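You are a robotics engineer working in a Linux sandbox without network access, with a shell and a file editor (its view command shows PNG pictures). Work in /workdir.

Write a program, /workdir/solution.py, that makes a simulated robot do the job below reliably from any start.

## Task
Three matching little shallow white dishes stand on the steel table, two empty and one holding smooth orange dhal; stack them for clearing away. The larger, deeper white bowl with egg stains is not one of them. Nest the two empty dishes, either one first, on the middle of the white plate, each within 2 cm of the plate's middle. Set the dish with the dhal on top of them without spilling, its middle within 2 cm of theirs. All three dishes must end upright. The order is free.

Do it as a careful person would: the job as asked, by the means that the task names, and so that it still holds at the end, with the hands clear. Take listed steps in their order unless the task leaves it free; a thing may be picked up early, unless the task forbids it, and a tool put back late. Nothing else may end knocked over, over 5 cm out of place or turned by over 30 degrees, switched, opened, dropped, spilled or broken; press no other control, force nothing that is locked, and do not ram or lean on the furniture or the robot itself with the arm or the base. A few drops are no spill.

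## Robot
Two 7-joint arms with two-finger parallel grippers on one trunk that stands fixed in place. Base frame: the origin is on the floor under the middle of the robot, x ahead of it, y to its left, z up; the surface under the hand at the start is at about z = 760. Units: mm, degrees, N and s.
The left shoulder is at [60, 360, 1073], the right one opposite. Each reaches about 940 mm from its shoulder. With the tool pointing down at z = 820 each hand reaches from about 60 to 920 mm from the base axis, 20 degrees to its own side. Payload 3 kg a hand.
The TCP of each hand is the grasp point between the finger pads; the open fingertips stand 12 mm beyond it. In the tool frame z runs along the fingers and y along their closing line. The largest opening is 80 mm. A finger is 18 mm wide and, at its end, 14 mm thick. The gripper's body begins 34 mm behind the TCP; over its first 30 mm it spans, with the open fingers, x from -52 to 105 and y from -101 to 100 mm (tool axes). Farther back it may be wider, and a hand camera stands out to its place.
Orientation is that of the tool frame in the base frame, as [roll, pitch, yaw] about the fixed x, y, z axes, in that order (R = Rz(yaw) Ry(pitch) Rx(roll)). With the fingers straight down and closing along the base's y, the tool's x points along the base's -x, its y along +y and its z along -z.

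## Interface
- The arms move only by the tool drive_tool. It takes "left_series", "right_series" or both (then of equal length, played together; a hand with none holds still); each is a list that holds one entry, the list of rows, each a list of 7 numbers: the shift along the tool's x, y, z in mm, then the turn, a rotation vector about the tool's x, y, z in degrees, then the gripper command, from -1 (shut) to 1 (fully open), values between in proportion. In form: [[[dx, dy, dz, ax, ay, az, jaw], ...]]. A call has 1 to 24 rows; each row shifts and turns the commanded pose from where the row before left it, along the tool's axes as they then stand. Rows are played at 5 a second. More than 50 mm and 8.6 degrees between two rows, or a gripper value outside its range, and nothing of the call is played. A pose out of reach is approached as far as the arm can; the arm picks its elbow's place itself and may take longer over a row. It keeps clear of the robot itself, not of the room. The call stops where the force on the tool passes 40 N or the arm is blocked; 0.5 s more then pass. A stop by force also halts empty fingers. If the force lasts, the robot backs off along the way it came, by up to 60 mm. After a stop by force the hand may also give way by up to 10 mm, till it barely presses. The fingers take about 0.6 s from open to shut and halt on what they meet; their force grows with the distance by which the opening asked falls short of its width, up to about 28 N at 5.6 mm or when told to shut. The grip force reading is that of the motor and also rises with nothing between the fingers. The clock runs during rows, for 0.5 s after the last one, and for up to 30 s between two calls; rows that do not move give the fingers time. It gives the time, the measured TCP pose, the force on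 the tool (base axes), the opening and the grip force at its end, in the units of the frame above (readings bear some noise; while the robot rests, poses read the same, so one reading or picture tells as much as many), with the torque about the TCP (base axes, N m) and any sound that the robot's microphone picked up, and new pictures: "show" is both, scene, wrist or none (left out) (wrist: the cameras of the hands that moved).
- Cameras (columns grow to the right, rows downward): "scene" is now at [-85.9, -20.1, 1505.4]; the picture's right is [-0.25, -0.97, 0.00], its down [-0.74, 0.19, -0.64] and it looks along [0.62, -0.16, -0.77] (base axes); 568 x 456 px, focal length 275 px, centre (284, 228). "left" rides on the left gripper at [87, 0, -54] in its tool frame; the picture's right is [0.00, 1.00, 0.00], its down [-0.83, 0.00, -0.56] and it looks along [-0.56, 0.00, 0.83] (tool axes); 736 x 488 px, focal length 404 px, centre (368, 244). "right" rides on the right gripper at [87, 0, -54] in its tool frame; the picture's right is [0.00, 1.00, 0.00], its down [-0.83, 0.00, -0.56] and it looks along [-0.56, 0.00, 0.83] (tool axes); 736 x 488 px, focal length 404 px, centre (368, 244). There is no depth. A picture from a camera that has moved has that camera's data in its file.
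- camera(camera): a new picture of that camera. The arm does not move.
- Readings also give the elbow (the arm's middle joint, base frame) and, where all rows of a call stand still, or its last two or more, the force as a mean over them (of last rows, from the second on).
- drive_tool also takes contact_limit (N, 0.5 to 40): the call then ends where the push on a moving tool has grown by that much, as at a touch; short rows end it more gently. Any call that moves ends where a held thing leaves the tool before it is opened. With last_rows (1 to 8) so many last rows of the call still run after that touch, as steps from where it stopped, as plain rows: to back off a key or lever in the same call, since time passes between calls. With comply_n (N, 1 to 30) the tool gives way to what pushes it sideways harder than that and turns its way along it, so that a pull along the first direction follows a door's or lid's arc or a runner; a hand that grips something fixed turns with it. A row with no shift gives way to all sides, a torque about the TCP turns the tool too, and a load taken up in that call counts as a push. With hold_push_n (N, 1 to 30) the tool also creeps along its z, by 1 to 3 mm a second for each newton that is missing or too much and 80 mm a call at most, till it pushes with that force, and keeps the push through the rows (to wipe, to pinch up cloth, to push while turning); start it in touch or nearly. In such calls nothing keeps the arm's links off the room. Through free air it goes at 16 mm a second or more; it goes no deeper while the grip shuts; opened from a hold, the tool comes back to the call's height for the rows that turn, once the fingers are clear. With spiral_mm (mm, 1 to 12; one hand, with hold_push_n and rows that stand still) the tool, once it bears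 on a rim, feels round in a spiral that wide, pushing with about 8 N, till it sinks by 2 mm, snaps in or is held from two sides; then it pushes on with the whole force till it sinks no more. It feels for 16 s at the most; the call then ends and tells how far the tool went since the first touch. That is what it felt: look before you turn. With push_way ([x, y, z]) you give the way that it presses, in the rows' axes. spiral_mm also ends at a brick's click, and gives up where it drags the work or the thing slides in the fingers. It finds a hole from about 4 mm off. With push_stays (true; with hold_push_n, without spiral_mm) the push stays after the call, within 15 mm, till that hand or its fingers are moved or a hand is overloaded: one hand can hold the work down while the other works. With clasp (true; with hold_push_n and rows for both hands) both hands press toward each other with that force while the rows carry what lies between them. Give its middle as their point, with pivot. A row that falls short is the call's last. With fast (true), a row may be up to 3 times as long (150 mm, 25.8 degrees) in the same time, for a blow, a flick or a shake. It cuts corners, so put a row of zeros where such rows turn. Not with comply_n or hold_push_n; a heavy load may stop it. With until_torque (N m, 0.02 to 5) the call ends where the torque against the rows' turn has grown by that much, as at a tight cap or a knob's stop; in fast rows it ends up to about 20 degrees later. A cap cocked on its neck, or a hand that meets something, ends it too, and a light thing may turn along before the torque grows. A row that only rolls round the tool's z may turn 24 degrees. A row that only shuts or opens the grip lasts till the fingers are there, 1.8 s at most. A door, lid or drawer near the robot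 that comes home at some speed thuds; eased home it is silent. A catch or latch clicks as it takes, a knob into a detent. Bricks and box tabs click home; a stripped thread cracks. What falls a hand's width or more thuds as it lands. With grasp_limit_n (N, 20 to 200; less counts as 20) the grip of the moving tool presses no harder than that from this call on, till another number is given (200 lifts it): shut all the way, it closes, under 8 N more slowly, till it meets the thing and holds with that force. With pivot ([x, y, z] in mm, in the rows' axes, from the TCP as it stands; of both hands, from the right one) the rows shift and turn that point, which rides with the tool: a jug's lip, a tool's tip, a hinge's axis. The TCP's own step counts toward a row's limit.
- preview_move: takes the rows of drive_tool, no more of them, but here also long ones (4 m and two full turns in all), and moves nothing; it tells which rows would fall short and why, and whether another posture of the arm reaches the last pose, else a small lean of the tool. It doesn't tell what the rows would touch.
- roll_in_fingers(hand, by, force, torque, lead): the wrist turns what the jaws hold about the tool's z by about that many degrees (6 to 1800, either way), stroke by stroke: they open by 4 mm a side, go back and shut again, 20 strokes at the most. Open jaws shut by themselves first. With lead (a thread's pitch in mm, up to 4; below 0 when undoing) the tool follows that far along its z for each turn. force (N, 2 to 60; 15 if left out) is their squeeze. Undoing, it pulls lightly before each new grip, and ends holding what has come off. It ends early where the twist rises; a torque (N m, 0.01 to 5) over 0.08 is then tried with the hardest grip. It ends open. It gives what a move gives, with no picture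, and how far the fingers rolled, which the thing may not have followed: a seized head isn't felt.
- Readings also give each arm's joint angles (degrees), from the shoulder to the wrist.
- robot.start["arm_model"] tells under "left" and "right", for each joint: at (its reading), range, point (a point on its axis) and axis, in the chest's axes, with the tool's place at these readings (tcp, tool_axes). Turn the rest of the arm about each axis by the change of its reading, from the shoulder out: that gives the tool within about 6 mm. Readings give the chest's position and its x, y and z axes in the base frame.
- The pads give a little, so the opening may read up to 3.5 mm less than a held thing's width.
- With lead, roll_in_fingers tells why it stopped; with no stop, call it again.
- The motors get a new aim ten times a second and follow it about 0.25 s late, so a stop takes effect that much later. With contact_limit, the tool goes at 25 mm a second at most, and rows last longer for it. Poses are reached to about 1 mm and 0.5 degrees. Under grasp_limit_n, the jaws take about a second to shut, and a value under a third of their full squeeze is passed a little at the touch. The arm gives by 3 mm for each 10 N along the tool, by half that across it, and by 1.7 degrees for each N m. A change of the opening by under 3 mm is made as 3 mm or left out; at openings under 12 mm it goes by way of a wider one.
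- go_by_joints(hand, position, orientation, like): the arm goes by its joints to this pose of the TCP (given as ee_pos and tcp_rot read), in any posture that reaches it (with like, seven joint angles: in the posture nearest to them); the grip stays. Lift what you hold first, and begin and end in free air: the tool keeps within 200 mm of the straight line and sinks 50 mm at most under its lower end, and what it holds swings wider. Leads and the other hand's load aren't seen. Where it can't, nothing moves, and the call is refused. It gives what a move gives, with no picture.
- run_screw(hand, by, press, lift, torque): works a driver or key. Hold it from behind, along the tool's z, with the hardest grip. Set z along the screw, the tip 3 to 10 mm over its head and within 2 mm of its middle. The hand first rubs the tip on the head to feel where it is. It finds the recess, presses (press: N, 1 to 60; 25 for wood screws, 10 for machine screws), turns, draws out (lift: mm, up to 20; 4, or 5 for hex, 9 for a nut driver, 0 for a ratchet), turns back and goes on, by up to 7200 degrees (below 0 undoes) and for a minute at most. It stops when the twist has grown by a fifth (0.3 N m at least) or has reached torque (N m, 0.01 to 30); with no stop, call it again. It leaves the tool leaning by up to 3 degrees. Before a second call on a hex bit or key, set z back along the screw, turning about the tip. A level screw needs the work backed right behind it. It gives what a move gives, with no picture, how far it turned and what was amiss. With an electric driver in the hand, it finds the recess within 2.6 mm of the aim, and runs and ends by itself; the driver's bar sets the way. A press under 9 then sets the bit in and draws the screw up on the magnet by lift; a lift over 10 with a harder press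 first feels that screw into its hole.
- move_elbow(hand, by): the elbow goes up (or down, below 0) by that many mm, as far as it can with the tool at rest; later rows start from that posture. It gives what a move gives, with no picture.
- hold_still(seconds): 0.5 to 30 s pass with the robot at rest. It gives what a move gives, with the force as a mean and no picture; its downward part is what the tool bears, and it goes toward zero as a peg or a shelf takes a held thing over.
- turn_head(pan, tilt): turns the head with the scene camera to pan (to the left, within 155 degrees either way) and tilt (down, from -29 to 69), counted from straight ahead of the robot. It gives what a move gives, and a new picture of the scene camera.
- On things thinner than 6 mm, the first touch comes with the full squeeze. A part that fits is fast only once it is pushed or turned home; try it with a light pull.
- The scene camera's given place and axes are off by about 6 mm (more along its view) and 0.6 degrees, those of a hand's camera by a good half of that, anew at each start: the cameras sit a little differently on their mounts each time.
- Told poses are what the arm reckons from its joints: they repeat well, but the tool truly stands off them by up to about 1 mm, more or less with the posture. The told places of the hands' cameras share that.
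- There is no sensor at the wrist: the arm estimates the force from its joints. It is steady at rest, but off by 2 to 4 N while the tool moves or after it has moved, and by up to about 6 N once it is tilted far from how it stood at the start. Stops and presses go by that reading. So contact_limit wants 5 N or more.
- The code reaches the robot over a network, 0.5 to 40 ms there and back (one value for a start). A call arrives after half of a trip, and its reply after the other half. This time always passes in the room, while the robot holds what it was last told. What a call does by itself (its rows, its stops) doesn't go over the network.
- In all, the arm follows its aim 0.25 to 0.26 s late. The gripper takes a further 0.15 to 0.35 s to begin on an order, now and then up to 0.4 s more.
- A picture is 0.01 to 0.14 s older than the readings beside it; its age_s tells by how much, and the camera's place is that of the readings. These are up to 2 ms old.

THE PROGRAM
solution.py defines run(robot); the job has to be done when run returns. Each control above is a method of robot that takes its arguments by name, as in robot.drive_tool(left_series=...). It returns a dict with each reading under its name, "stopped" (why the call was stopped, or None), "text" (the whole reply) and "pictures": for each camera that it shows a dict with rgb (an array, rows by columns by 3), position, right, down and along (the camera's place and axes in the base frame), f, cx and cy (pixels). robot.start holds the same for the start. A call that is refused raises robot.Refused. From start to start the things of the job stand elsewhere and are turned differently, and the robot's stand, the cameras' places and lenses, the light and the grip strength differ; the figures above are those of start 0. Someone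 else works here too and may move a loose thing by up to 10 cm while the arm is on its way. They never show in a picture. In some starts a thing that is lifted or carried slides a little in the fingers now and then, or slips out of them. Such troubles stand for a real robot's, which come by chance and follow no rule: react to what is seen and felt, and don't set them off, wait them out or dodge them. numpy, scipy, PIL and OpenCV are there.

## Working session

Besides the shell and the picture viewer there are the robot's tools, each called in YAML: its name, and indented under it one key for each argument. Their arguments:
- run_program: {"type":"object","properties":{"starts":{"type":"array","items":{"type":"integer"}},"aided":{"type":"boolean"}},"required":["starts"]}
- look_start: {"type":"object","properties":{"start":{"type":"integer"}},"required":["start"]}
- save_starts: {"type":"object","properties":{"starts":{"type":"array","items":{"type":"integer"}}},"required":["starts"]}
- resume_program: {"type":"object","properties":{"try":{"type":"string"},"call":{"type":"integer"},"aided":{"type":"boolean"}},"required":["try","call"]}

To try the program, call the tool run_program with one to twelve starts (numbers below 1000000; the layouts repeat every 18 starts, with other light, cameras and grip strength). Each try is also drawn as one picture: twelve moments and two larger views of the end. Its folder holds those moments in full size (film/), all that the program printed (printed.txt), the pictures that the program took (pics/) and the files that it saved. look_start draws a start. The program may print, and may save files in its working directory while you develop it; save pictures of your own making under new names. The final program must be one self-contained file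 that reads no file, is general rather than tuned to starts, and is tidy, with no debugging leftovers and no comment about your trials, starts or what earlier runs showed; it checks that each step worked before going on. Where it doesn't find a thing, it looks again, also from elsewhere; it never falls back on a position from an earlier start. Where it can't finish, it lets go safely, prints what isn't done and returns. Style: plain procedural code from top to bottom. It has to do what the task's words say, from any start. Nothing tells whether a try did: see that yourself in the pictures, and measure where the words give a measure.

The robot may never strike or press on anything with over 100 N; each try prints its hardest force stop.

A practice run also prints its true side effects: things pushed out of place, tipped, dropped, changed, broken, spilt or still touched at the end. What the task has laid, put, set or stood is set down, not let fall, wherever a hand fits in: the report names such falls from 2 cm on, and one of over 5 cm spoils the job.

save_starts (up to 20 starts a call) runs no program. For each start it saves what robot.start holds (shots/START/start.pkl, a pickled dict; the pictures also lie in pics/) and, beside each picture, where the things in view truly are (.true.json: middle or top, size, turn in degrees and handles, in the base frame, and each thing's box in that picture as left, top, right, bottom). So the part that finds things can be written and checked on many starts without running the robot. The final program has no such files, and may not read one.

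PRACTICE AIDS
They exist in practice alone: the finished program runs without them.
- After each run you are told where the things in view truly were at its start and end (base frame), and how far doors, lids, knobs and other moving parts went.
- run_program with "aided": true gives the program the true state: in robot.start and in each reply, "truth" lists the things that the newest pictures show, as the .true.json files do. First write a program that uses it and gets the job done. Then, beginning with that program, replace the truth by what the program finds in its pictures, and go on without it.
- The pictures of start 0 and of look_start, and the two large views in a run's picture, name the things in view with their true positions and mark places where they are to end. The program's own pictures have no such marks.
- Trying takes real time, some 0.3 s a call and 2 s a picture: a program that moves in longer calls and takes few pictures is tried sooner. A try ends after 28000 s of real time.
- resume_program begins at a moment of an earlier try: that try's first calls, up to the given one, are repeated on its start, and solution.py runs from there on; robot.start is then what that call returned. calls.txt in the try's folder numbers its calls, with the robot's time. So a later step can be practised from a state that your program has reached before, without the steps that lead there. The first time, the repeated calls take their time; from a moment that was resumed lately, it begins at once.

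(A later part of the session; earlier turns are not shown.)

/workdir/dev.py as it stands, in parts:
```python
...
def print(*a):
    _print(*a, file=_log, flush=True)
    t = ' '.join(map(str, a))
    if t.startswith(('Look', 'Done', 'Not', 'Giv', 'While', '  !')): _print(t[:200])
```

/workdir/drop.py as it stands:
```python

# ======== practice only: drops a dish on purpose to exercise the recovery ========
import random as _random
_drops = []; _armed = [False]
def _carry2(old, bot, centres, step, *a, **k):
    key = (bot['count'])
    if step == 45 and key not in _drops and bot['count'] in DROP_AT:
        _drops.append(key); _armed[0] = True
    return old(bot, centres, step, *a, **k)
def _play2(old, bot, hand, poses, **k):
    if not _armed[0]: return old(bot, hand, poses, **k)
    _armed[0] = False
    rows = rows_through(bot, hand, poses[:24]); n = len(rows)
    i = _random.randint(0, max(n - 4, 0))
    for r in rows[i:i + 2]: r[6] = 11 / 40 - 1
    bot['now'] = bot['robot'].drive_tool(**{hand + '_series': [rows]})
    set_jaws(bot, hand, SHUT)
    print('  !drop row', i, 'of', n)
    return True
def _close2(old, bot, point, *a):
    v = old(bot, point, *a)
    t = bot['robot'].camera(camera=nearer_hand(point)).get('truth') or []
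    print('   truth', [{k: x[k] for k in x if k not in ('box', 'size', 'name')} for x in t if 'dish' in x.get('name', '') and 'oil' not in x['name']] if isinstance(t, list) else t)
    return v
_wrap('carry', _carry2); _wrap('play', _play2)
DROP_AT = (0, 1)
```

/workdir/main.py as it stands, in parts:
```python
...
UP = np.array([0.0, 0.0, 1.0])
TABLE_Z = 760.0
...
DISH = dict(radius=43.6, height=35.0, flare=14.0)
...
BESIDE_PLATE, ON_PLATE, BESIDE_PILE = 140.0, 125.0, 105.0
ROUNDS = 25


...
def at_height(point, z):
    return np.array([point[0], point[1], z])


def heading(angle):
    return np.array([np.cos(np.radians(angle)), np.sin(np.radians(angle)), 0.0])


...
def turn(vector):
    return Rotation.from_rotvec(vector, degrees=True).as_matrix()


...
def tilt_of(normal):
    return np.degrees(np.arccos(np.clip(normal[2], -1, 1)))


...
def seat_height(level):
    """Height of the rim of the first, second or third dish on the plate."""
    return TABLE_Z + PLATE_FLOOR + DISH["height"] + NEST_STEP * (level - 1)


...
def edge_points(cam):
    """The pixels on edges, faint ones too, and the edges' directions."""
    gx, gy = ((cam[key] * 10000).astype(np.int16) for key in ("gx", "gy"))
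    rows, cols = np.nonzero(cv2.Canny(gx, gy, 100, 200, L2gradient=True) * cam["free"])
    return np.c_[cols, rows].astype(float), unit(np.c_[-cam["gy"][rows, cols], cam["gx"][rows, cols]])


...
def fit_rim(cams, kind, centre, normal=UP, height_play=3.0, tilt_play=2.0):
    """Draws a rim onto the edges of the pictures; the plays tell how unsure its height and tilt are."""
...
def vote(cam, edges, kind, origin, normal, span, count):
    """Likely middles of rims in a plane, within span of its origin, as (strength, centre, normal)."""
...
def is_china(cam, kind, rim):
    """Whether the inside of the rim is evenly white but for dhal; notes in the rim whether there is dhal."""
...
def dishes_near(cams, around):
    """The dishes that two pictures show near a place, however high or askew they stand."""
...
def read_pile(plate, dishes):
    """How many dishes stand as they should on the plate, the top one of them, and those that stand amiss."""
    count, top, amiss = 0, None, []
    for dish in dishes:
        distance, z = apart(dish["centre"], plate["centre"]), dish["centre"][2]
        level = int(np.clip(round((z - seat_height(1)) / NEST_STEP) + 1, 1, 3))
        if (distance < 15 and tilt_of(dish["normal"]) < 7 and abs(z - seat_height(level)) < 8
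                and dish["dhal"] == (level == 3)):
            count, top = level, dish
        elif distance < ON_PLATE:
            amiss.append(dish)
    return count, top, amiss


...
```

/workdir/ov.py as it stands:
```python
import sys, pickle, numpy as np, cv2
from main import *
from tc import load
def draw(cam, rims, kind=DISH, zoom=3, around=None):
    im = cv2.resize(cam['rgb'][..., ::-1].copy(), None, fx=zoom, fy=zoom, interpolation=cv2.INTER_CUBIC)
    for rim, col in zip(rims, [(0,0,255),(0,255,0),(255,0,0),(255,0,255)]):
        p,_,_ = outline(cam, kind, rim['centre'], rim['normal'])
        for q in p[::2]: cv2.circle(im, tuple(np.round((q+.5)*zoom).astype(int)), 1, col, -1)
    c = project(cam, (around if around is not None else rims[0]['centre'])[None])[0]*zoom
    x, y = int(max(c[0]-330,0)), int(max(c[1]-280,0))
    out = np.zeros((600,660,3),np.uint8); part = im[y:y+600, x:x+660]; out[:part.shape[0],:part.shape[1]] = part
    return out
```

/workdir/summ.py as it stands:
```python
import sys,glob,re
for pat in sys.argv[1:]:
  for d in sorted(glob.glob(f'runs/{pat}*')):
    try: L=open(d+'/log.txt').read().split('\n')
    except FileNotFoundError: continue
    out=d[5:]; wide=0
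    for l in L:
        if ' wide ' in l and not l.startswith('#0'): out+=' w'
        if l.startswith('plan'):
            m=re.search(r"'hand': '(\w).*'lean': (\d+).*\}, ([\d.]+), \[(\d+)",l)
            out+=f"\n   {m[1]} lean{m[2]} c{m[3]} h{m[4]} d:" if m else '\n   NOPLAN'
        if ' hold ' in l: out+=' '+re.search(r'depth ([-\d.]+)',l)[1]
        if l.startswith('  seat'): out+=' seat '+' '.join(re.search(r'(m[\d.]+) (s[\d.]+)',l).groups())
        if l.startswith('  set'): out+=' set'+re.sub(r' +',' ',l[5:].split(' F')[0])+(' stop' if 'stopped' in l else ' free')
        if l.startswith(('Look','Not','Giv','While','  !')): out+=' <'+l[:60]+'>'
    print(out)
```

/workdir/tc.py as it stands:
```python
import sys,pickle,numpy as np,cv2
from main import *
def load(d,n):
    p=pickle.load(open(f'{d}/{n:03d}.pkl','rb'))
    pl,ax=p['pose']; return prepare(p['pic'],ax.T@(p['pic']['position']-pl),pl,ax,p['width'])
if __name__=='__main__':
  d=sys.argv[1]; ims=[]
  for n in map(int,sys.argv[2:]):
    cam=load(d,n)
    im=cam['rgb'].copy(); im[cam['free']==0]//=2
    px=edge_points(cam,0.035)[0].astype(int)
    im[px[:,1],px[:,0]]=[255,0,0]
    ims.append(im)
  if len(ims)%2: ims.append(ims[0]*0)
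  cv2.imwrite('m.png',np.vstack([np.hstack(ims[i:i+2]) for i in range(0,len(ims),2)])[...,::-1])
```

```bash
cd /workdir && python3 summ.py 013 014 015 018 020 | grep -v "^0" | wc -l; python3 summ.py 013 014 015 018 020 | awk '/^0/{n=$1} /slip|slid/{print n, $0}' | cut -c1-200; python3 summ.py 020_start102; cut -c1-200 runs/020_start102/log.txt | sed -n 1,40p
```

```text
152
014_start11    l lean14 c1.8 h16 d: 15.6 -0.6 <Looking again: the dish slid in the fingers> <  !play left [595.   -5.9 814.6] goal [595.   -6.6 814.8] st> <While putting the dish back: the dish slippe
014_start11    l lean14 c2.4 h16 d: 17.0 15.1 <  !play left [628.  -63.3 846.6] goal [627.5 -62.9 846.6] st> <Looking again: the dish slipped out of the fingers>
014_start11    l lean14 c0.1 h16 d: 13.2 <  !play left [599.  -22.1 809.8] goal [619.   11.8 811.4] st> <Looking again: the dish slipped out of the fingers>
014_start11    l lean14 c1.5 h16 d: 4.4 <Looking again: the dish slid in the fingers> <  !play left [530.2 -18.1 810.1] goal [530.  -18.8 810.2] st> <While putting the dish back: the dish slipped out 
014_start14    l lean14 c2.3 h16 d: 8.6 <  !play left [683.1 156.1 817.3] goal [676.  134.1 815.9] st> <Looking again: the dish slipped out of the fingers>
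014_start14    l lean14 c0.4 h16 d: 14.5 14.8 14.7 <  !play left [658.8  12.7 827.2] goal [658.6  14.  827.2] st> <Looking again: the dish slipped out of the fingers> w
014_start14    r lean14 c1.3 h16 d: 16.4 16.0 <  !play right [588.4 -83.6 865.4] goal [588.3 -82.5 864.9] s> <Looking again: the dish slipped out of the fingers>
014_start16    l lean14 c2.4 h16 d: 12.6 7.9 <Looking again: the dish slid in the fingers> set True [ 0.2 -0.4 -0.1] stop
014_start17    l lean14 c3.5 h16 d: 14.8 4.1 <Looking again: the dish slid in the fingers> set True [ 0.4 -0.2 -0.4] stop
014_start17    l lean14 c3.7 h16 d: 14.9 15.6 15.6 <Looking again: the dish in the fingers could not be made out> <  !play left [743.1 -80.4 826.1] goal [743.1 -80.8 825.8] st> <While putting the dish
014_start17    r lean14 c3.8 h16 d: 17.0 <Looking again: the dish in the fingers could not be made out> <  !play right [ 645.8 -102.7  800.6] goal [ 644.7 -101.8  79> <While putting the dish back: the
018_start100    l lean14 c1.4 h16 d: 12.2 6.1 <Looking again: the dish slid in the fingers> set True [-0.3 -0.5 -0.4] stop
018_start101    r lean14 c3.9 h16 d: 16.2 5.3 <Looking again: the dish slid in the fingers> set True [-0.2 -0.4 -0.5] stop
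018_start102    l lean14 c1.5 h16 d: 14.7 13.7 <  !play left [737.7  44.7 851.9] goal [758.9  32.9 837.3] st> <Looking again: the dish slipped out of the fingers>
018_start102    r lean14 c0.0 h64 d: 15.1 <  !play right [620.4 114.6 825.6] goal [620.3 114.  809.3] s> <Looking again: the dish slipped out of the fingers>
018_start103    l lean14 c3.4 h16 d: 16.5 -1.1 <Looking again: the dish slid in the fingers> set True [ 0. 0. -0.5] free
018_start111    l lean14 c1.4 h16 d: 15.6 2.9 <Looking again: the dish slid in the fingers> set stop
020_start102    l lean14 c1.6 h16 d: 15.3 15.8 <  !play left [744.1   5.4 847.2] goal [738.   -6.9 834.6] st> <Looking again: the dish slipped out of the fingers>
020_start102    r lean14 c3.5 h16 d: 6.9 <Looking again: the dish slid in the fingers> set True [ 1. -0.2 -0.4] stop
020_start102
   l lean14 c2.1 h16 d: 16.1 15.8 14.8 seat m1.00 s0.34 set True [ 0.1 -0.2 2.2] stop
   l lean14 c1.6 h16 d: 15.3 15.8 <  !play left [744.1   5.4 847.2] goal [738.   -6.9 834.6] st> <Looking again: the dish slipped out of the fingers>
   l lean14 c0.0 h55 d: 15.3 15.4 seat m0.97 s0.41 set True [0.6 0.5 0.4] stop
   r lean14 c3.5 h16 d: 6.9 <Looking again: the dish slid in the fingers> set True [ 1. -0.2 -0.4] stop
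   r lean14 c3.3 h16 d: 13.9 15.0 14.6 seat m0.78 s0.42 set True [1. 0. 0.] stop
#0 wide ['P[781.  -5.]1.00', 'P[636. 561.]0.59', 'D[885. 184.]0.95', 'D[588.  95.]0.93', 'D[747.  19.]0.88']
#0 wide ['P[636. 561.]0.59', 'D[885. 184.]0.95', 'D[588.  95.]0.93', 'D[747.  19.]0.88', 'P[778.   0.]1.00', 'D[ 584. -311.]1.00']
t7.4 #2 close [778.   0.] P ['[778.5  -1.6 782.2]/0 m0.99 s1.00'] D [] cpu2.0
t15.4 #4 close [588.  95.] P ['[778.4  -1.2 782.2]/0 m1.00 s0.72'] D ['[586.2  96.9 795.6]/2 m1.00 s1.00'] cpu2.1
plan ({'hand': 'left', 'angle': 90, 'facing': -1, 'lean': 14.0, 'yaw': 210}, 2.1, [16, 16, 36, 36, 22]) [778.5  -1.6 801. ] cpu0.2
  #7 hold [588.4  98.4 812.2]/0 depth 16.1 w2.4
  carry 28 2.9s
  #9 hold [653.4  64.  810.4]/1 depth 15.8 w2.4
  carry 45 1.9s
  #11 hold [779.2   0.1 815.3]/1 depth 14.8 w2.4
  seat [780.6   0.1 780.5]/0 m1.00 s0.34 expected [778.5  -1.6 801. ]
  set True [ 0.1 -0.2  2.2] F [1.1, -0.8, 1.7] stopped in row 7 (le
t54.3 #13 close [778.  -2.] P ['[778.8  -0.7 780.5]/1 m0.98 s1.00'] D ['[782.2  -9.5 800.8]/1 m1.00 s1.00'] cpu2.3
t65.1 #15 close [885. 184.] P ['[779.   -1.  782.7]/0 m1.00 s0.65'] D ['[883.5 184.7 795.6]/0 m0.95 s1.00'] cpu2.6
plan ({'hand': 'left', 'angle': 180, 'facing': -1, 'lean': 14.0, 'yaw': 255}, 1.6, [16, 16, 55, 55, 42]) [782.2  -9.5 821. ] cpu0.1
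  #18 hold [884.4 186.7 810.4]/0 depth 15.3 w3.5
  carry 28 2.4s
  #20 hold [848.1 122.2 818.7]/9 depth 15.8 w2.8
  !play left [744.1   5.4 847.2] goal [738.   -6.9 834.6] stopped in row 8 (left hand): the held thing left the tool; the commanded pose is now the measured one [24.1, 53.2, 5.0, 71.6, -6.2, 50.4, -74
Looking again: the dish slipped out of the fingers
t101.0 #23 close [779.  -1.] P ['[776.9  -4.5 780.2]/1 m0.97 s0.82'] D ['[780.6 -13.2 800.7]/1 m1.00 s1.00', '[811.5  73.6 810.9]/2 m0.93 s1.00'] cpu2.8
t107.7 #25 close [777.  -4.] P ['[777.   -4.5 780.4]/0 m0.98 s0.80'] D ['[782.  -13.4 798. ]/2 m0.95 s1.00', '[809.7  71.6 813.5]/1 m0.90 s1.00'] cpu2.9
plan ({'hand': 'left', 'angle': 150, 'facing': -1, 'lean': 14.0, 'yaw': 240}, 0.0, [55, 55, 42]) [780.6 -13.2 821. ] cpu0.1
  #28 hold [808.8  74.2 855.9]/3 depth 15.3 w4.2
  carry 45 1.6s
  #29 hold [781.3 -13.3 836.9]/0 depth 15.4 w4.2
  seat [781.2 -13.  801.7]/0 m0.97 s0.41 expected [780.6 -13.2 821. ]
  set True [0.6 0.5 0.4] F [-1.2, -1.6, 0.4] stopped in row 7 (le
t146.8 #31 close [777.  -4.] P ['[777.   -4.3 780.1]/1 m0.98 s0.93'] D ['[781.2 -12.6 819.9]/1 m0.98 s1.00'] cpu2.4
t153.4 #33 close [ 584. -311.] P [] D ['[ 583.5 -310.3  795.3]/0 m1.00 s1.00 dhal'] cpu2.1
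plan ({'hand': 'right', 'angle': 240, 'facing': -1, 'lean': 14.0, 'yaw': 330}, 3.5, [16, 16, 75, 75, 62]) [781.2 -12.6 841. ] cpu0.2
  #37 hold [ 584.2 -308.3  801.5]/2 depth 6.9 w4.2
Looking again: the dish slid in the fingers
  set True [ 1.  -0.2 -0.4] F [-1.4, 1.0, 0.0] stopped in row 8 (ri
t181.6 #39 close [777.  -4.] P ['[776.9  -4.4 780.5]/1 m0.99 s0.93'] D ['[781.3 -12.4 819.4]/1 m0.96 s1.00'] cpu2.5
t188.2 #41 close [ 585. -308.] P [] D ['[ 583.6 -308.5  795.1]/0 m1.00 s1.00 dhal'] cpu2.2
plan ({'hand': 'right', 'angle': 240, 'facing': -1, 'lean': 14.0, 'yaw': 330}, 3.3, [16, 16, 74, 74, 62]) [781.3 -12.4 841. ] cpu0.1
  #44 hold [ 585.  -308.2  810.1]/1 depth 13.9 w4.5
  carry 28 3.3s
  #46 hold [ 703.5 -130.4  812.2]/0 depth 15.0 w4.5
```

```bash
cd /workdir && python3 - <<'EOF'
s = open('main.py').read()
def rep(a, b):
    global s
    assert s.count(a) == 1, (s.count(a), a)
    s = s.replace(a, b)
rep('''        if (distance < 15 and tilt_of(dish["normal"]) < 7 and abs(z - seat_height(level)) < 8
''', '''        if (distance < OFF_MIDDLE[level] and tilt_of(dish["normal"]) < 7 and abs(z - seat_height(level)) < 8
''')
rep('''ROUNDS = 25
''', '''OFF_MIDDLE = {1: 10.0, 2: 15.0, 3: 18.0}
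ROUNDS = 25
''')
open('main.py', 'w').write(s)
EOF
cat main.py dev.py drop.py > solution.py
```

```text
(no output)
```

run_program:
  starts: [30,48,23,26,28,31]
  aided: true

```text
start 30: the program ran to its end; ended at 233 s after 158 calls; force stops 0; side effects: none; picture: runs/021_start30/film.png
truly, at the start (base frame, mm): dhal dish middle [884.0, 187.0, 778.0], turned -93.0 degrees; used plate middle [780.0, 0.0, 770.0], turned -90.0 degrees; dhal dish middle [587.0, 98.0, 778.0], turned -155.0 degrees; dhal dish middle [584.0, -310.0, 778.0], turned 65.0 degrees; dough crumb middle [720.0, 365.0, 761.0], turned -90.0 degrees; egg middle [554.0, 562.0, 856.0], turned 1.0 degrees; oil brush middle [800.0, -295.0, 766.0], turned -78.0 degrees; egg middle [612.0, 594.0, 820.0], turned 135.0 degrees; egg middle [583.0, 621.0, 840.0], turned -20.0 degrees; steel turner middle [600.0, -550.0, 770.0], turned -90.0 degrees; egg middle [677.0, 569.0, 786.0], turned -135.0 degrees; steel tongs middle [945.0, -76.0, 775.0], turned -93.0 degrees; steel basin middle [653.0, 611.0, 822.0], turned -90.0 degrees; steel oil dish middle [940.0, -290.0, 784.0], turned -90.0 degrees; egg middle [728.0, 560.0, 785.0], turned 119.0 degrees; egg middle [653.0, 614.0, 786.0], turned 80.0 degrees
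truly, at the end (base frame, mm): dhal dish middle [780.0, 5.0, 804.0], turned -89.0 degrees; used plate middle [780.0, 0.0, 770.0], turned -90.0 degrees; dhal dish middle [781.0, 5.0, 784.0], turned -152.0 degrees; dhal dish middle [781.0, 6.0, 824.0], turned 65.0 degrees; egg middle [554.0, 562.0, 856.0], turned 1.0 degrees; egg middle [583.0, 621.0, 840.0], turned -20.0 degrees; egg middle [612.0, 594.0, 820.0], turned 135.0 degrees; steel turner middle [600.0, -550.0, 770.0], turned -90.0 degrees; egg middle [615.0, 659.0, 820.0], turned -18.0 degrees; steel basin middle [653.0, 611.0, 822.0], turned -90.0 degrees
Looking again: the dish is no longer where it was
  !drop row 1 of 6
  !drop row 0 of 7
Looking again: the dish slipped out of the fingers
Done: the three dishes are stacked on the plate, the dhal on top.

start 48: the program ran to its end; ended at 364 s after 240 calls; force stops 0; side effects: none; picture: runs/021_start48/film.png
truly, at the start (base frame, mm): dhal dish middle [884.0, 187.0, 778.0], turned -93.0 degrees; used plate middle [780.0, 0.0, 770.0], turned -90.0 degrees; dhal dish middle [587.0, 98.0, 778.0], turned -155.0 degrees; dhal dish middle [584.0, -310.0, 778.0], turned 65.0 degrees; dough crumb middle [720.0, 365.0, 761.0], turned -90.0 degrees; dough crumb middle [741.0, 364.0, 761.0], turned -90.0 degrees; fried crumb middle [795.0, 421.0, 761.0], turned -90.0 degrees; egg middle [554.0, 562.0, 856.0], turned 1.0 degrees; egg middle [677.0, 569.0, 786.0], turned -135.0 degrees; egg middle [728.0, 560.0, 785.0], turned 119.0 degrees; egg middle [613.0, 594.0, 820.0], turned 135.0 degrees; blue paper slip middle [836.0, 485.0, 760.0], its own corners [[829.0, 515.0, 760.0], [818.0, 459.0, 760.0], [843.0, 455.0, 760.0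], [854.0, 511.0, 760.0]], 100% lying open; square steel pan middle [890.0, 476.0, 810.0], turned -124.0 degrees; steel basin middle [654.0, 611.0, 822.0], turned -90.0 degrees; egg middle [584.0, 620.0, 840.0], turned -20.0 degrees; egg middle [708.0, 601.0, 785.0], turned 64.0 degrees
truly, at the end (base frame, mm): dhal dish middle [780.0, 1.0, 784.0], turned -80.0 degrees; used plate middle [780.0, 0.0, 770.0], turned -90.0 degrees; dhal dish middle [780.0, 1.0, 804.0], turned -101.0 degrees; dhal dish middle [781.0, 0.0, 824.0], turned 65.0 degrees; egg middle [554.0, 562.0, 856.0], turned 1.0 degrees; egg middle [584.0, 620.0, 840.0], turned -20.0 degrees; egg middle [613.0, 594.0, 820.0], turned 135.0 degrees; steel turner middle [600.0, -550.0, 770.0], turned -90.0 degrees; egg middle [649.0, 531.0, 785.0], turned 173.0 degrees; steel basin middle [654.0, 611.0, 822.0], turned -90.0 degrees
  !drop row 2 of 6
Looking again: the dish slipped out of the fingers
Looking again: the dish is no longer where it was
  !drop row 3 of 7
Looking again: the dish slipped out of the fingers
Done: the three dishes are stacked on the plate, the dhal on top.

start 23: the program ran to its end; ended at 370 s after 248 calls; force stops 0; side effects: none; picture: runs/021_start23/film.png
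truly, at the start (base frame, mm): dhal dish middle [785.0, 150.0, 778.0], turned 99.0 degrees; used plate middle [715.0, -138.0, 770.0], turned 88.0 degrees; dhal dish middle [537.0, 63.0, 778.0], turned 23.0 degrees; dhal dish middle [515.0, -222.0, 778.0], turned 19.0 degrees; dough crumb middle [670.0, 315.0, 761.0], turned -90.0 degrees; dough crumb middle [691.0, 314.0, 761.0], turned -90.0 degrees; egg middle [504.0, 512.0, 856.0], turned 1.0 degrees; fried crumb middle [745.0, 371.0, 761.0], turned -90.0 degrees; egg middle [562.0, 544.0, 820.0], turned 135.0 degrees; egg middle [627.0, 519.0, 786.0], turned -135.0 degrees; egg middle [579.0, 523.0, 785.0], turned 149.0 degrees; egg middle [678.0, 510.0, 785.0], turned 119.0 degrees; egg middle [534.0, 571.0, 840.0], turned -20.0 degrees; steel basin middle [604.0, 561.0, 822.0], turned -90.0 degrees; blue paper slip middle [786.0, 435.0, 760.0], its own corners [[779.0, 465.0, 760.0], [768.0, 409.0, 760.0], [793.0, 405.0, 760.0], [804.0, 461.0, 760.0]], 100% lying open; egg middle [658.0, 551.0, 785.0], turned 64.0 degrees
truly, at the end (base frame, mm): dhal dish middle [716.0, -135.0, 804.0], turned 101.0 degrees; used plate middle [715.0, -138.0, 770.0], turned 88.0 degrees; dhal dish middle [715.0, -135.0, 784.0], turned 10.0 degrees; dhal dish middle [717.0, -132.0, 824.0], turned 50.0 degrees; egg middle [504.0, 512.0, 856.0], turned 1.0 degrees; egg middle [534.0, 571.0, 840.0], turned -20.0 degrees; egg middle [562.0, 544.0, 820.0], turned 135.0 degrees; egg middle [522.0, 633.0, 826.0], turned 90.0 degrees; steel turner middle [550.0, -600.0, 770.0], turned -90.0 degrees; egg middle [565.0, 609.0, 820.0], turned -18.0 degrees; steel basin middle [604.0, 561.0, 822.0], turned -90.0 degrees; egg middle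 [559.0, 659.0, 827.0], turned 163.0 degrees; egg middle [627.0, 519.0, 786.0], turned -135.0 degrees; egg middle [611.0, 629.0, 822.0], turned 93.0 degrees; egg middle [610.0, 670.0, 838.0], turned -32.0 degrees
Looking again: the dish is no longer where it was
  !drop row 1 of 6
Looking again: the dish slipped out of the fingers
Looking again: the dish slid in the fingers
  !drop row 2 of 7
Looking again: the dish slipped out of the fingers
Done: the three dishes are stacked on the plate, the dhal on top.

start 26: the program ran to its end; ended at 270 s after 181 calls; force stops 0; side effects: none; picture: runs/021_start26/film.png
truly, at the start (base frame, mm): dhal dish middle [548.0, 865.0, 778.0], turned -118.0 degrees; used plate middle [642.0, 502.0, 770.0], turned -52.0 degrees; dhal dish middle [329.0, 446.0, 778.0], turned 7.0 degrees; dhal dish middle [600.0, 260.0, 778.0], turned -130.0 degrees; steel turner middle [848.0, 1.0, 770.0], turned -45.0 degrees
truly, at the end (base frame, mm): dhal dish middle [642.0, 503.0, 804.0], turned -118.0 degrees; used plate middle [642.0, 502.0, 770.0], turned -52.0 degrees; dhal dish middle [642.0, 503.0, 784.0], turned 47.0 degrees; dhal dish middle [643.0, 501.0, 824.0], turned -115.0 degrees
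  !drop row 2 of 6
Looking again: the dish slipped out of the fingers
  !drop row 1 of 7
Looking again: the dish slipped out of the fingers
Done: the three dishes are stacked on the plate, the dhal on top.

start 28: the program ran to its end; ended at 376 s after 246 calls; force stops 0; side effects: none; picture: runs/021_start28/film.png
truly, at the start (base frame, mm): dhal dish middle [815.0, 158.0, 778.0], turned -153.0 degrees; used plate middle [695.0, -33.0, 770.0], turned 1.0 degrees; dhal dish middle [492.0, 43.0, 778.0], turned -79.0 degrees; dhal dish middle [491.0, -184.0, 778.0], turned -10.0 degrees; dough crumb middle [620.0, 315.0, 761.0], turned -90.0 degrees; egg middle [454.0, 512.0, 856.0], turned 1.0 degrees; oil brush middle [700.0, -345.0, 766.0], turned -78.0 degrees; egg middle [474.0, 493.0, 820.0], turned -7.0 degrees; egg middle [549.0, 481.0, 785.0], turned 173.0 degrees; egg middle [512.0, 544.0, 820.0], turned 135.0 degrees; egg middle [484.0, 571.0, 840.0], turned -20.0 degrees; egg middle [529.0, 523.0, 785.0], turned 149.0 degrees; egg middle [482.0, 528.0, 785.0], turned 104.0 degrees; egg middle [577.0, 519.0, 786.0], turned -135.0 degrees; steel tongs middle [845.0, -126.0, 775.0], turned -93.0 degrees; egg middle [628.0, 510.0, 785.0], turned 119.0 degrees
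truly, at the end (base frame, mm): dhal dish middle [696.0, -31.0, 804.0], turned 108.0 degrees; used plate middle [695.0, -34.0, 770.0], turned 1.0 degrees; dhal dish middle [695.0, -32.0, 784.0], turned -72.0 degrees; dhal dish middle [696.0, -35.0, 824.0], turned 5.0 degrees; egg middle [454.0, 512.0, 856.0], turned 1.0 degrees; egg middle [484.0, 571.0, 840.0], turned -20.0 degrees; egg middle [449.0, 590.0, 823.0], turned -55.0 degrees; egg middle [512.0, 544.0, 820.0], turned 135.0 degrees; egg middle [472.0, 633.0, 826.0], turned 90.0 degrees; egg middle [515.0, 609.0, 820.0], turned -18.0 degrees; steel basin middle [554.0, 561.0, 822.0], turned -90.0 degrees; steel turner middle [500.0, -600.0, 770.0], turned -90.0 degrees; egg middle [509.0, 659.0, 827.0], turned 163.0 degrees; egg middle [577.0, 519.0, 786.0], turned -135.0 degrees; egg middle [553.0, 564.0, 786.0], turned 80.0 degrees; egg middle [561.0, 629.0, 822.0], turned 93.0 degrees
  !drop row 1 of 6
Looking again: the dish slipped out of the fingers
  !drop row 3 of 7
Looking again: the dish slipped out of the fingers
Looking again: the dish is no longer where it was
Done: the three dishes are stacked on the plate, the dhal on top.

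start 31: the program ran to its end; ended at 325 s after 207 calls; force stops 0; side effects: none; picture: runs/021_start31/film.png
truly, at the start (base frame, mm): dhal dish middle [861.0, 60.0, 778.0], turned 101.0 degrees; used plate middle [730.0, -100.0, 770.0], turned -90.0 degrees; dhal dish middle [515.0, -63.0, 778.0], turned 89.0 degrees; dhal dish middle [545.0, -348.0, 778.0], turned -81.0 degrees; egg middle [499.0, 540.0, 823.0], turned -55.0 degrees; egg middle [522.0, 583.0, 826.0], turned 90.0 degrees; egg middle [534.0, 521.0, 840.0], turned -20.0 degrees; egg middle [504.0, 462.0, 856.0], turned 1.0 degrees; egg middle [559.0, 609.0, 827.0], turned 163.0 degrees; egg middle [500.0, 488.0, 817.0], turned 36.0 degrees; egg middle [565.0, 559.0, 820.0], turned -18.0 degrees; egg middle [610.0, 620.0, 838.0], turned -32.0 degrees; egg middle [562.0, 494.0, 820.0], turned 135.0 degrees; egg middle [611.0, 579.0, 822.0], turned 93.0 degrees; egg middle [555.0, 525.0, 785.0], turned 169.0 degrees; egg middle [532.0, 478.0, 785.0], turned 104.0 degrees
truly, at the end (base frame, mm): dhal dish middle [730.0, -101.0, 784.0], turned 94.0 degrees; used plate middle [731.0, -100.0, 770.0], turned -90.0 degrees; dhal dish middle [730.0, -100.0, 804.0], turned 57.0 degrees; dhal dish middle [730.0, -99.0, 824.0], turned -142.0 degrees; egg middle [504.0, 462.0, 856.0], turned 1.0 degrees; egg middle [534.0, 521.0, 840.0], turned -20.0 degrees; egg middle [562.0, 494.0, 820.0], turned 135.0 degrees; egg middle [522.0, 583.0, 826.0], turned 90.0 degrees; egg middle [565.0, 559.0, 820.0], turned -18.0 degrees; egg middle [559.0, 609.0, 827.0], turned 163.0 degrees; egg middle [579.0, 473.0, 785.0], turned 149.0 degrees; steel basin middle [604.0, 511.0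, 822.0], turned -90.0 degrees; egg middle [599.0, 431.0, 785.0], turned 173.0 degrees; steel turner middle [550.0, -650.0, 770.0], turned -90.0 degrees; egg middle [611.0, 579.0, 822.0], turned 93.0 degrees; egg middle [603.0, 514.0, 786.0], turned 80.0 degrees
Looking again: the dish is no longer where it was
  !drop row 2 of 6
Looking again: the dish slipped out of the fingers
  !drop row 1 of 7
Looking again: the dish slipped out of the fingers
Done: the three dishes are stacked on the plate, the dhal on top.
```

```bash
cd /workdir && python3 summ.py 021 | cut -c1-170; grep "close\|plan\|Look" runs/021_start28/log.txt | cut -c1-190
```

```text
021_start23
   r lean14 c1.7 h16 d: <Looking again: the dish is no longer where it was>
   l lean14 c1.6 h16 d: 17.1 14.3 <  !drop row 1 of 6> <Looking again: the dish slipped out of the fingers>
   l lean14 c0.0 h46 d: 15.5 15.4 set True [ 0.3 -1.4 0.5] stop
   l lean14 c0.9 h16 d: 13.5 13.4 13.3 seat m1.00 s0.49 set True [ 0.1 -0.3 0.4] stop
   l lean14 c0.4 h16 d: 14.2 1.5 <Looking again: the dish slid in the fingers> set True [-0.4 0.5 3.6] stop
   r lean14 c0.0 h16 d: 14.9 14.9 <  !drop row 2 of 7> <Looking again: the dish slipped out of the fingers>
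   r lean14 c0.0 h55 d: 15.1 15.3 seat m0.95 s0.43 set True [0.8 0.2 0.1] stop
   l lean14 c1.4 h16 d: 14.8 14.4 13.6 seat m0.90 s0.44 set True [-0.1 0.4 -0.2] stop
021_start26
   l lean14 c16.1 h16 d: 16.4 16.3 <  !drop row 2 of 6> <Looking again: the dish slipped out of the fingers>
   l lean14 c0.0 h39 d: 16.0 15.3 seat m0.98 s0.50 set True [0.4 1. 1.4] stop w w w w w w w
   l lean14 c0.7 h16 d: 15.7 15.2 <  !drop row 1 of 7> <Looking again: the dish slipped out of the fingers>
   l lean14 c0.0 h57 d: 16.0 16.3 seat m0.98 s0.44 set True [0.6 0.2 0.9] stop
   l lean14 c2.2 h16 d: 15.5 15.8 16.1 seat m0.92 s0.40 set True [-0.5 0.5 2.2] stop
021_start28
   r lean14 c1.6 h16 d: 14.6 14.7 <  !drop row 1 of 6> <Looking again: the dish slipped out of the fingers>
   l lean14 c0.0 h36 d: 14.0 14.3 seat m1.00 s0.53 set True [0.8 0.1 0.9] stop
   l lean14 c0.8 h16 d: 14.2 15.3 <  !drop row 3 of 7> <Looking again: the dish slipped out of the fingers>
   l lean14 c2.4 h53 d: 13.9 13.9 set True [-0.1 -0.2 0.2] stop
   l lean14 c0.0 h36 d: 16.1 16.1 seat m1.00 s0.49 set True [-0.3 -0.4 2.1] stop
   l lean14 c0.0 h16 d: <Looking again: the dish is no longer where it was>
   l lean14 c0.4 h16 d: 15.5 16.0 15.9 seat m0.91 s0.42 set True [ 0. -0.4 1.3] stop
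   l lean14 c1.1 h16 d: 17.0 16.8 17.5 seat m0.87 s0.42 set True [ 0.6 -0.3 2. ] stop
021_start30
   l lean14 c1.7 h16 d: <Looking again: the dish is no longer where it was>
   l lean14 c1.1 h16 d: 12.0 12.0 <  !drop row 1 of 6> 10.7 seat m0.86 s0.35 set True [ 0.5 0.1 -2. ] free
   l lean14 c1.3 h16 d: 13.7 13.0 <  !drop row 0 of 7> <Looking again: the dish slipped out of the fingers>
   l lean14 c0.1 h16 d: 14.4 14.0 14.6 seat m0.98 s0.43 set True [ 0.7 0.2 -0.3] stop
   r lean14 c3.1 h16 d: 14.6 15.1 15.3 seat m0.86 s0.44 set True [0.5 0. 0.3] stop
021_start31
   l lean14 c3.5 h16 d: <Looking again: the dish is no longer where it was>
   l lean14 c1.5 h16 d: 14.0 14.7 <  !drop row 2 of 6> <Looking again: the dish slipped out of the fingers>
   r lean14 c0.0 h35 d: 15.9 16.0 seat m0.96 s0.47 set True [0.5 0.4 1.1] stop w
   r lean14 c1.5 h16 d: 16.7 16.2 <  !drop row 1 of 7> <Looking again: the dish slipped out of the fingers>
   l lean14 c0.0 h56 d: 15.4 13.3 seat m0.90 s0.43 set True [ 0.7 -0.7 -0.6] free w w
   r lean14 c1.9 h16 d: 16.5 16.4 16.8 seat m0.93 s0.44 set True [-0.1 0.4 0.8] stop
021_start48
   l lean14 c2.1 h16 d: 15.1 15.0 <  !drop row 2 of 6> <Looking again: the dish slipped out of the fingers>
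   l lean14 c0.0 h38 d: 14.7 14.0 seat m0.97 s0.39 set True [0.5 0.2 0.8] stop
   l lean14 c1.3 h16 d: <Looking again: the dish is no longer where it was>
   l lean14 c0.6 h16 d: 14.3 13.4 <  !drop row 3 of 7> <Looking again: the dish slipped out of the fingers>
   r lean14 c0.0 h56 d: 15.8 15.4 set True [0.4 0.3 1.9] stop
   r lean14 c0.0 h35 d: 15.2 15.2 seat m1.00 s0.49 set True [0.4 0.9 1.6] stop
   l lean14 c0.7 h16 d: 15.9 17.1 16.9 seat m0.93 s0.43 set True [ 1.1 -0.5 1.3] stop
   r lean14 c3.7 h16 d: 15.3 15.6 16.1 seat m0.80 s0.42 set True [ 1.1 -0.1 0.8] stop
t6.2 #2 close [694. -33.] P ['[694.3 -33.1 782.2]/1 m1.00 s1.00'] D [] cpu2.9
t16.1 #4 close [490.  41.] P ['[691.8 -35.7 782. ]/0 m1.00 s0.68'] D ['[490.1  41.3 797. ]/1 m1.00 s1.00'] cpu2.7
plan ({'hand': 'right', 'angle': 270, 'facing': 1, 'lean': 14.0, 'yaw': 180}, 1.6, [16, 16, 36, 36, 22]) [694.3 -33.1 801. ] cpu0.2
Looking again: the dish slipped out of the fingers
t53.0 #12 close [694. -33.] P ['[694.5 -33.5 782. ]/0 m1.00 s0.87'] D ['[585.8   8.2 802.9]/30 m1.00 s0.96'] cpu3.4
t60.1 #14 close [695. -33.] P ['[694.6 -32.9 781.7]/1 m1.00 s0.85'] D ['[586.    8.3 803.1]/30 m1.00 s0.84'] cpu3.3
plan ({'hand': 'left', 'angle': 75, 'facing': 1, 'lean': 14.0, 'yaw': 345}, 0.0, [36, 36, 22]) [694.5 -33.5 801. ] cpu0.1
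t99.7 #20 close [695. -33.] P ['[694.2 -33.2 782.5]/1 m0.99 s1.00'] D ['[694.1 -32.5 801.3]/1 m1.00 s1.00'] cpu3.3
t111.2 #22 close [819. 161.] P ['[692.9 -35.2 781.3]/1 m1.00 s0.48'] D ['[814.4 155.1 795. ]/2 m1.00 s1.00'] cpu2.7
plan ({'hand': 'left', 'angle': 195, 'facing': -1, 'lean': 14.0, 'yaw': 255}, 0.8, [16, 16, 56, 56, 42]) [694.1 -32.5 821. ] cpu0.2
Looking again: the dish slipped out of the fingers
t146.8 #30 close [694. -33.] P ['[694.3 -33.9 782.1]/0 m0.82 s1.00'] D [] cpu3.3
t153.8 #32 close [694. -34.] P [] D ['[734.7  -5.7 820.4]/23 m0.96 s1.00'] cpu3.6
plan ({'hand': 'left', 'angle': 135, 'facing': -1, 'lean': 14.0, 'yaw': 225}, 2.4, [53, 53, 16]) [651.6 125.4 795. ] cpu0.1
t193.4 #38 close [694. -34.] P ['[694.  -33.7 782.3]/0 m1.00 s1.00'] D ['[688.2 -56.7 801.1]/0 m1.00 s1.00'] cpu3.2
t200.3 #40 close [694. -34.] P ['[694.4 -33.2 781.8]/1 m1.00 s1.00'] D ['[688.4 -57.  801.5]/0 m1.00 s1.00'] cpu3.6
plan ({'hand': 'left', 'angle': 90, 'facing': 1, 'lean': 14.0, 'yaw': 0}, 0.0, [36, 36, 22]) [694.  -33.7 801. ] cpu0.1
t239.9 #46 close [694. -34.] P ['[694.2 -33.9 782. ]/0 m0.99 s1.00'] D ['[695.7 -34.1 800.4]/1 m1.00 s1.00'] cpu3.5
t250.8 #48 close [652. 125.] P ['[692.2 -36.1 782.1]/1 m1.00 s0.81'] D ['[650.3 126.7 796. ]/1 m1.00 s1.00'] cpu2.3
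plan ({'hand': 'left', 'angle': 210, 'facing': -1, 'lean': 14.0, 'yaw': 300}, 0.0, [16, 16, 55, 55, 42]) [695.7 -34.1 821. ] cpu0.2
Looking again: the dish is no longer where it was
t270.4 #52 close [694. -34.] P ['[694.  -33.8 782.5]/1 m0.98 s1.00'] D ['[695.3 -34.3 801.3]/1 m1.00 s1.00'] cpu3.4
t282.0 #54 close [650. 127.] P ['[692.  -36.1 781.9]/1 m1.00 s0.80'] D ['[573.3 154.2 792.2]/5 m0.98 s1.00'] cpu2.1
t287.8 #56 close [573. 154.] P ['[692.4 -36.5 781.7]/1 m1.00 s0.66'] D ['[572.8 153.8 796.4]/1 m1.00 s1.00'] cpu2.0
plan ({'hand': 'left', 'angle': 255, 'facing': -1, 'lean': 14.0, 'yaw': 315}, 0.4, [16, 16, 56, 56, 42]) [695.3 -34.3 821. ] cpu0.2
t323.3 #65 close [694. -34.] P ['[693.9 -33.8 782.1]/0 m1.00 s0.92'] D ['[695.8 -33.7 820.6]/1 m1.00 s1.00'] cpu2.8
t329.9 #67 close [ 491. -183.] P ['[694.5 -34.9 781.5]/1 m1.00 s0.45'] D ['[ 490.6 -184.1  796.1]/1 m1.00 s1.00 dhal'] cpu3.1
plan ({'hand': 'left', 'angle': 90, 'facing': -1, 'lean': 14.0, 'yaw': 195}, 1.1, [16, 16, 76, 76, 62]) [695.8 -33.7 841. ] cpu0.2
t369.8 #76 close [694. -34.] P ['[693.7 -34.1 782.2]/1 m1.00 s0.72'] D ['[695.5 -35.1 841.7]/1 m0.95 s1.00 dhal'] cpu2.9
```

```bash
cd /workdir && python3 - <<'EOF'
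from ov import *
np.set_printoptions(precision=2, suppress=True)
d='runs/021_start28'
c2=[load(d,31),load(d,32)]
r=dishes_near(c2,np.array([694,-33,780.]))[0]
cams=[load(d,29),load(d,30)]
t=fit_rim(cams,DISH,r['centre'],r['normal'],15,15); print(r,'\n',t, is_china(cams[0],DISH,t))
for c in cams: print(fit_rim([c],DISH,r['centre'],r['normal'],15,15))
cv2.imwrite('m.png',np.hstack([draw(c,[t],zoom=2) for c in cams]))
EOF
```

```text
{'centre': array([734.72,  -5.74, 820.37]), 'normal': array([0.27, 0.27, 0.92]), 'seen': np.float64(1.0), 'match': np.float64(0.9628493933367746), 'dhal': False} 
 {'centre': array([735.95,  -5.58, 819.12]), 'normal': array([0.27, 0.27, 0.92]), 'seen': np.float64(1.0), 'match': np.float64(0.9864352480269922), 'dhal': False} True
{'centre': array([735.49,  -5.6 , 819.81]), 'normal': array([0.27, 0.27, 0.92]), 'seen': np.float64(1.0), 'match': np.float64(0.9756967672525216)}
{'centre': array([735.83,  -5.78, 819.25]), 'normal': array([0.28, 0.27, 0.92]), 'seen': np.float64(1.0), 'match': np.float64(1.0)}
```

View /workdir/m.png

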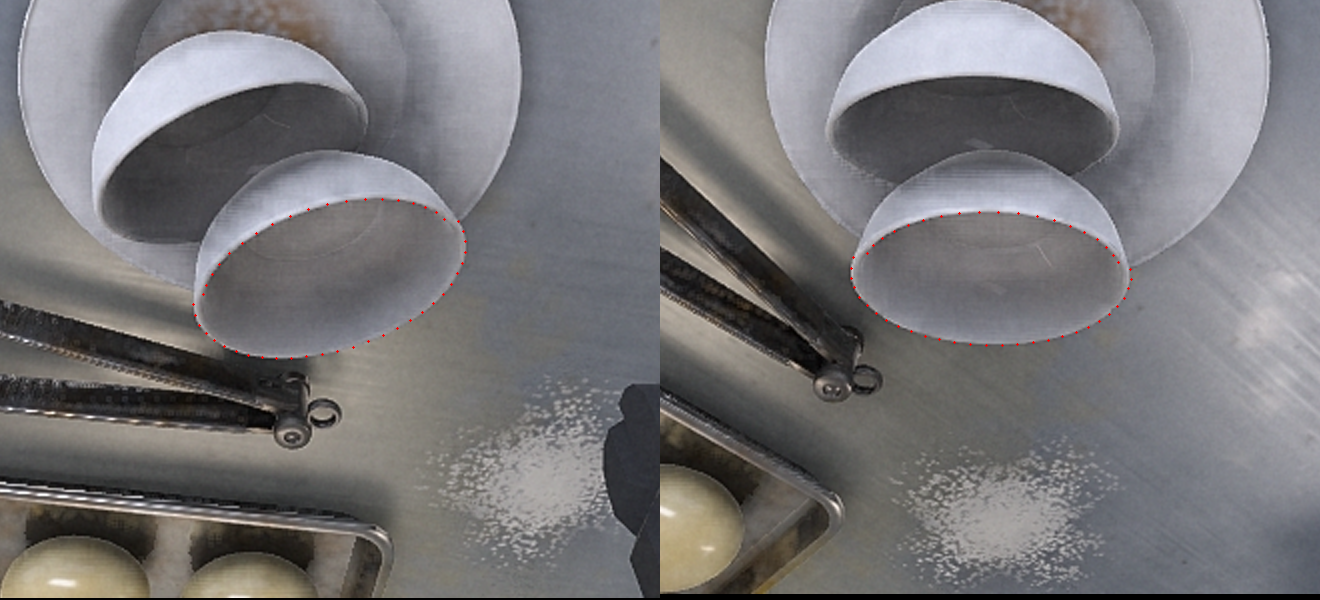

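```bash
cd /workdir && python3 - <<'EOF'
from ov import *
np.set_printoptions(precision=1, suppress=True)
d='runs/021_start28'
cams=[load(d,29),load(d,30)]; around=np.array([694,-33,780.])
lowest, highest = TABLE_Z + DISH["height"] - 7, seat_height(3) + 18
edges = edge_points(cams[0])
normals = [turn(tilt * heading(way)) @ UP for tilt, every in ((0, 360), (12, 45), (26, 24)) for way in range(0, 360, every)]
guesses = []
for normal in normals:
    spare = 2 * tilt_of(normal)
    for z in np.arange(lowest + 7 - spare, highest + spare, 13):
        guesses += [g for g in vote(cams[0], edges, DISH, at_height(around, z), normal, 150, 4) if lowest - 5 < g[1][2] < highest + 5]
tried=[]
for s,c,n in sorted(guesses,key=lambda g:-g[0]):
    if len(tried)==32: break
    skip=sum(np.linalg.norm(c - o) < 30 for o in tried) >= 4
    near=np.linalg.norm(c-[735.9,-5.6,819])<22
    if skip:
        if near: print('   skip',f'{s:.2f}',c,n.round(2)*100)
        continue
    tried.append(c); r=fit_rim(cams[:1],DISH,c,n,15,15); r2=fit_rim(cams,DISH,r['centre'],r['normal'],15,15)
    print(f'{s:.2f}',c,n*100,'->',r['centre'],r['normal']*100,f"{r['match']:.2f} {r2['match']:.2f}")
EOF
```

```text
9.62 [648.4 -50.2 863.6] [-9.1 42.9 89.9] -> [646.2 -50.4 866. ] [-13.2  43.   89.3] 0.52 0.40
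8.80 [638.9 -45.7 860.4] [38.  21.9 89.9] -> [634.7 -45.6 869. ] [38.6 17.6 90.6] 0.42 0.31
8.59 [637.5 -42.  861.9] [43.6  4.6 89.9] -> [633.8 -42.7 870.6] [41.   6.1 91. ] 0.50 0.31
8.35 [646.1 -50.2 860. ] [ 9.1 42.9 89.9] -> [641.6 -51.5 867. ] [ 8.9 42.3 90.2] 0.53 0.33
6.90 [734.   -8.3 813.3] [14.7 14.7 97.8] -> [727.1  -9.  822. ] [12.9 20.2 97.1] 0.74 0.58
6.85 [738.   -4.  800.6] [20.8 -0.  97.8] -> [738.1  -3.5 798.9] [ 9.6  1.1 99.5] 0.70 0.69
6.82 [739.1  -4.3 812.5] [-14.7  14.7  97.8] -> [738.6  -5.7 811.8] [-18.1   8.2  98. ] 0.40 0.46
6.76 [685.  -35.9 861.4] [  0.  -20.8  97.8] -> [684.3 -36.2 861.9] [ -1.4 -26.3  96.5] 0.67 0.43
6.70 [724.2 -14.2 828.6] [14.7 14.7 97.8] -> [723.5 -11.6 826.6] [13.1 18.  97.5] 0.65 0.58
6.64 [741.   -4.6 804. ] [ 0.  20.8 97.8] -> [731.   -7.9 816.6] [ 9.2 21.7 97.2] 0.52 0.57
   skip 6.58 [735.   -6.6 817.4] [ 0. 21. 98.]
6.56 [745.8   0.  786. ] [20.8 -0.  97.8] -> [742.8  -0.1 788.2] [14.1 -7.2 98.7] 0.68 0.61
6.56 [725.6 -13.4 843.2] [25.8 35.5 89.9] -> [721.2 -13.9 846.9] [23.4 37.  89.9] 0.68 0.45
6.53 [654.1 -55.6 840.7] [-9.1 42.9 89.9] -> [651.2 -56.6 846.4] [-11.6  43.1  89.5] 0.39 0.37
   skip 6.15 [733.2  -6.3 824.9] [-15.  15.  98.]
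   skip 6.12 [738.   -4.  819.4] [-21.   0.  98.]
6.05 [673.4 -39.9 801.1] [14.7 14.7 97.8] -> [670.8 -40.2 803.8] [15.2 13.1 98. ] 0.67 0.54
5.98 [671.4 -39.9 814.4] [14.7 14.7 97.8] -> [671.3 -41.1 811.5] [14.7 11.3 98.3] 0.63 0.50
5.97 [695.  -30.  861.8] [20.8 -0.  97.8] -> [694.4 -30.6 863.1] [22.2 -2.3 97.5] 0.66 0.39
5.92 [693.7 -41.2 843.3] [-17.8 -40.   89.9] -> [693.2 -41.  846.3] [-14.5 -39.5  90.7] 0.61 0.58
5.90 [669.  -37.9 835. ] [  0.  -20.8  97.8] -> [669.4 -39.  835.7] [  2.  -22.2  97.5] 0.62 0.46
5.87 [704.7 -41.9 812.9] [-14.7  14.7  97.8] -> [706.8 -41.1 809.9] [-26.5  13.9  95.4] 0.64 0.62
5.87 [709.  -41.8 798.9] [ 0.  20.8 97.8] -> [708.3 -43.7 796.1] [-10.4   7.7  99.2] 0.47 0.43
   skip 5.86 [736.5  -7.8 824.8] [26. 35. 90.]
5.75 [710.6 -41.9 800.8] [-14.7  14.7  97.8] -> [708.  -41.7 805. ] [-16.1  20.1  96.6] 0.60 0.49
   skip 5.74 [743.9  -2.8 805.6] [38. 22. 90.]
   skip 5.73 [743.9  -2.  807.6] [-21.   0.  98.]
5.73 [649.1 -54.5 829.3] [25.8 35.5 89.9] -> [643.  -55.2 839.8] [28.2 40.5 87. ] 0.44 0.38
   skip 5.69 [728.2 -10.  815.7] [21. -0. 98.]
5.67 [673.  -39.8 811.5] [ 0.  20.8 97.8] -> [672.5 -40.4 809.7] [-0.2 12.9 99.2] 0.61 0.51
5.62 [710.6 -42.  800.5] [-20.8   0.   97.8] -> [707.6 -41.3 807. ] [-21.1  11.3  97.1] 0.65 0.56
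5.53 [693.3 -30.  860.8] [ 41.7 -13.5  89.9] -> [692.  -31.  862.9] [ 38.1 -11.6  91.7] 0.55 0.45
5.53 [645.1 -24.4 828.5] [ 32.6 -29.3  89.9] -> [639.6 -26.5 842.5] [ 34.2 -37.6  86.1] 0.47 0.34
   skip 5.47 [745.6  -2.1 807. ] [26. 35. 90.]
5.40 [677.3 -39.9 787.5] [14.7 14.7 97.8] -> [677.2 -41.8 785.4] [15.7  6.1 98.6] 0.59 0.56
   skip 5.37 [747.1  -2.3 800.4] [-15.  15.  98.]
5.37 [697.7 -41.6 832.5] [-32.6 -29.3  89.9] -> [697.1 -42.1 836.8] [-26.2 -36.4  89.4] 0.71 0.49
5.24 [648.8 -22.9 834.5] [ 17.8 -40.   89.9] -> [644.2 -23.2 844.7] [ 14.5 -49.7  85.6] 0.42 0.30
   skip 5.22 [735.1  -4.  826.4] [-44.   5.  90.]
   skip 5.22 [740.5  -2.  816. ] [-44.   5.  90.]
   skip 5.19 [730.2  -6.  830.7] [-21.   0.  98.]
5.13 [754.4   3.1 786.7] [38.  21.9 89.9] -> [743.3  -0.2 800.8] [35.9 21.3 90.9] 0.73 0.66
5.12 [649.  -24.9 837.9] [  0.  -43.8  89.9] -> [646.6 -23.9 840.9] [  5.7 -42.1  90.5] 0.35 0.26
   skip 5.09 [738.6  -4.3 820. ] [-42. -14.  90.]
   skip 5.08 [732.4  -4.7 830.3] [-38.  22.  90.]
   skip 5.02 [743.9  -2.3 809.8] [-42. -14.  90.]
   skip 4.97 [730.   -4.3 832.7] [-15. -15.  98.]
   skip 4.86 [739.  -4. 808.] [  0.   0. 100.]
   skip 4.85 [737.9  -4.3 820.9] [-15. -15.  98.]
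4.84 [699.8 -43.1 830.7] [-17.8 -40.   89.9] -> [700.6 -42.6 827.4] [-28.  -34.7  89.5] 0.63 0.59
```

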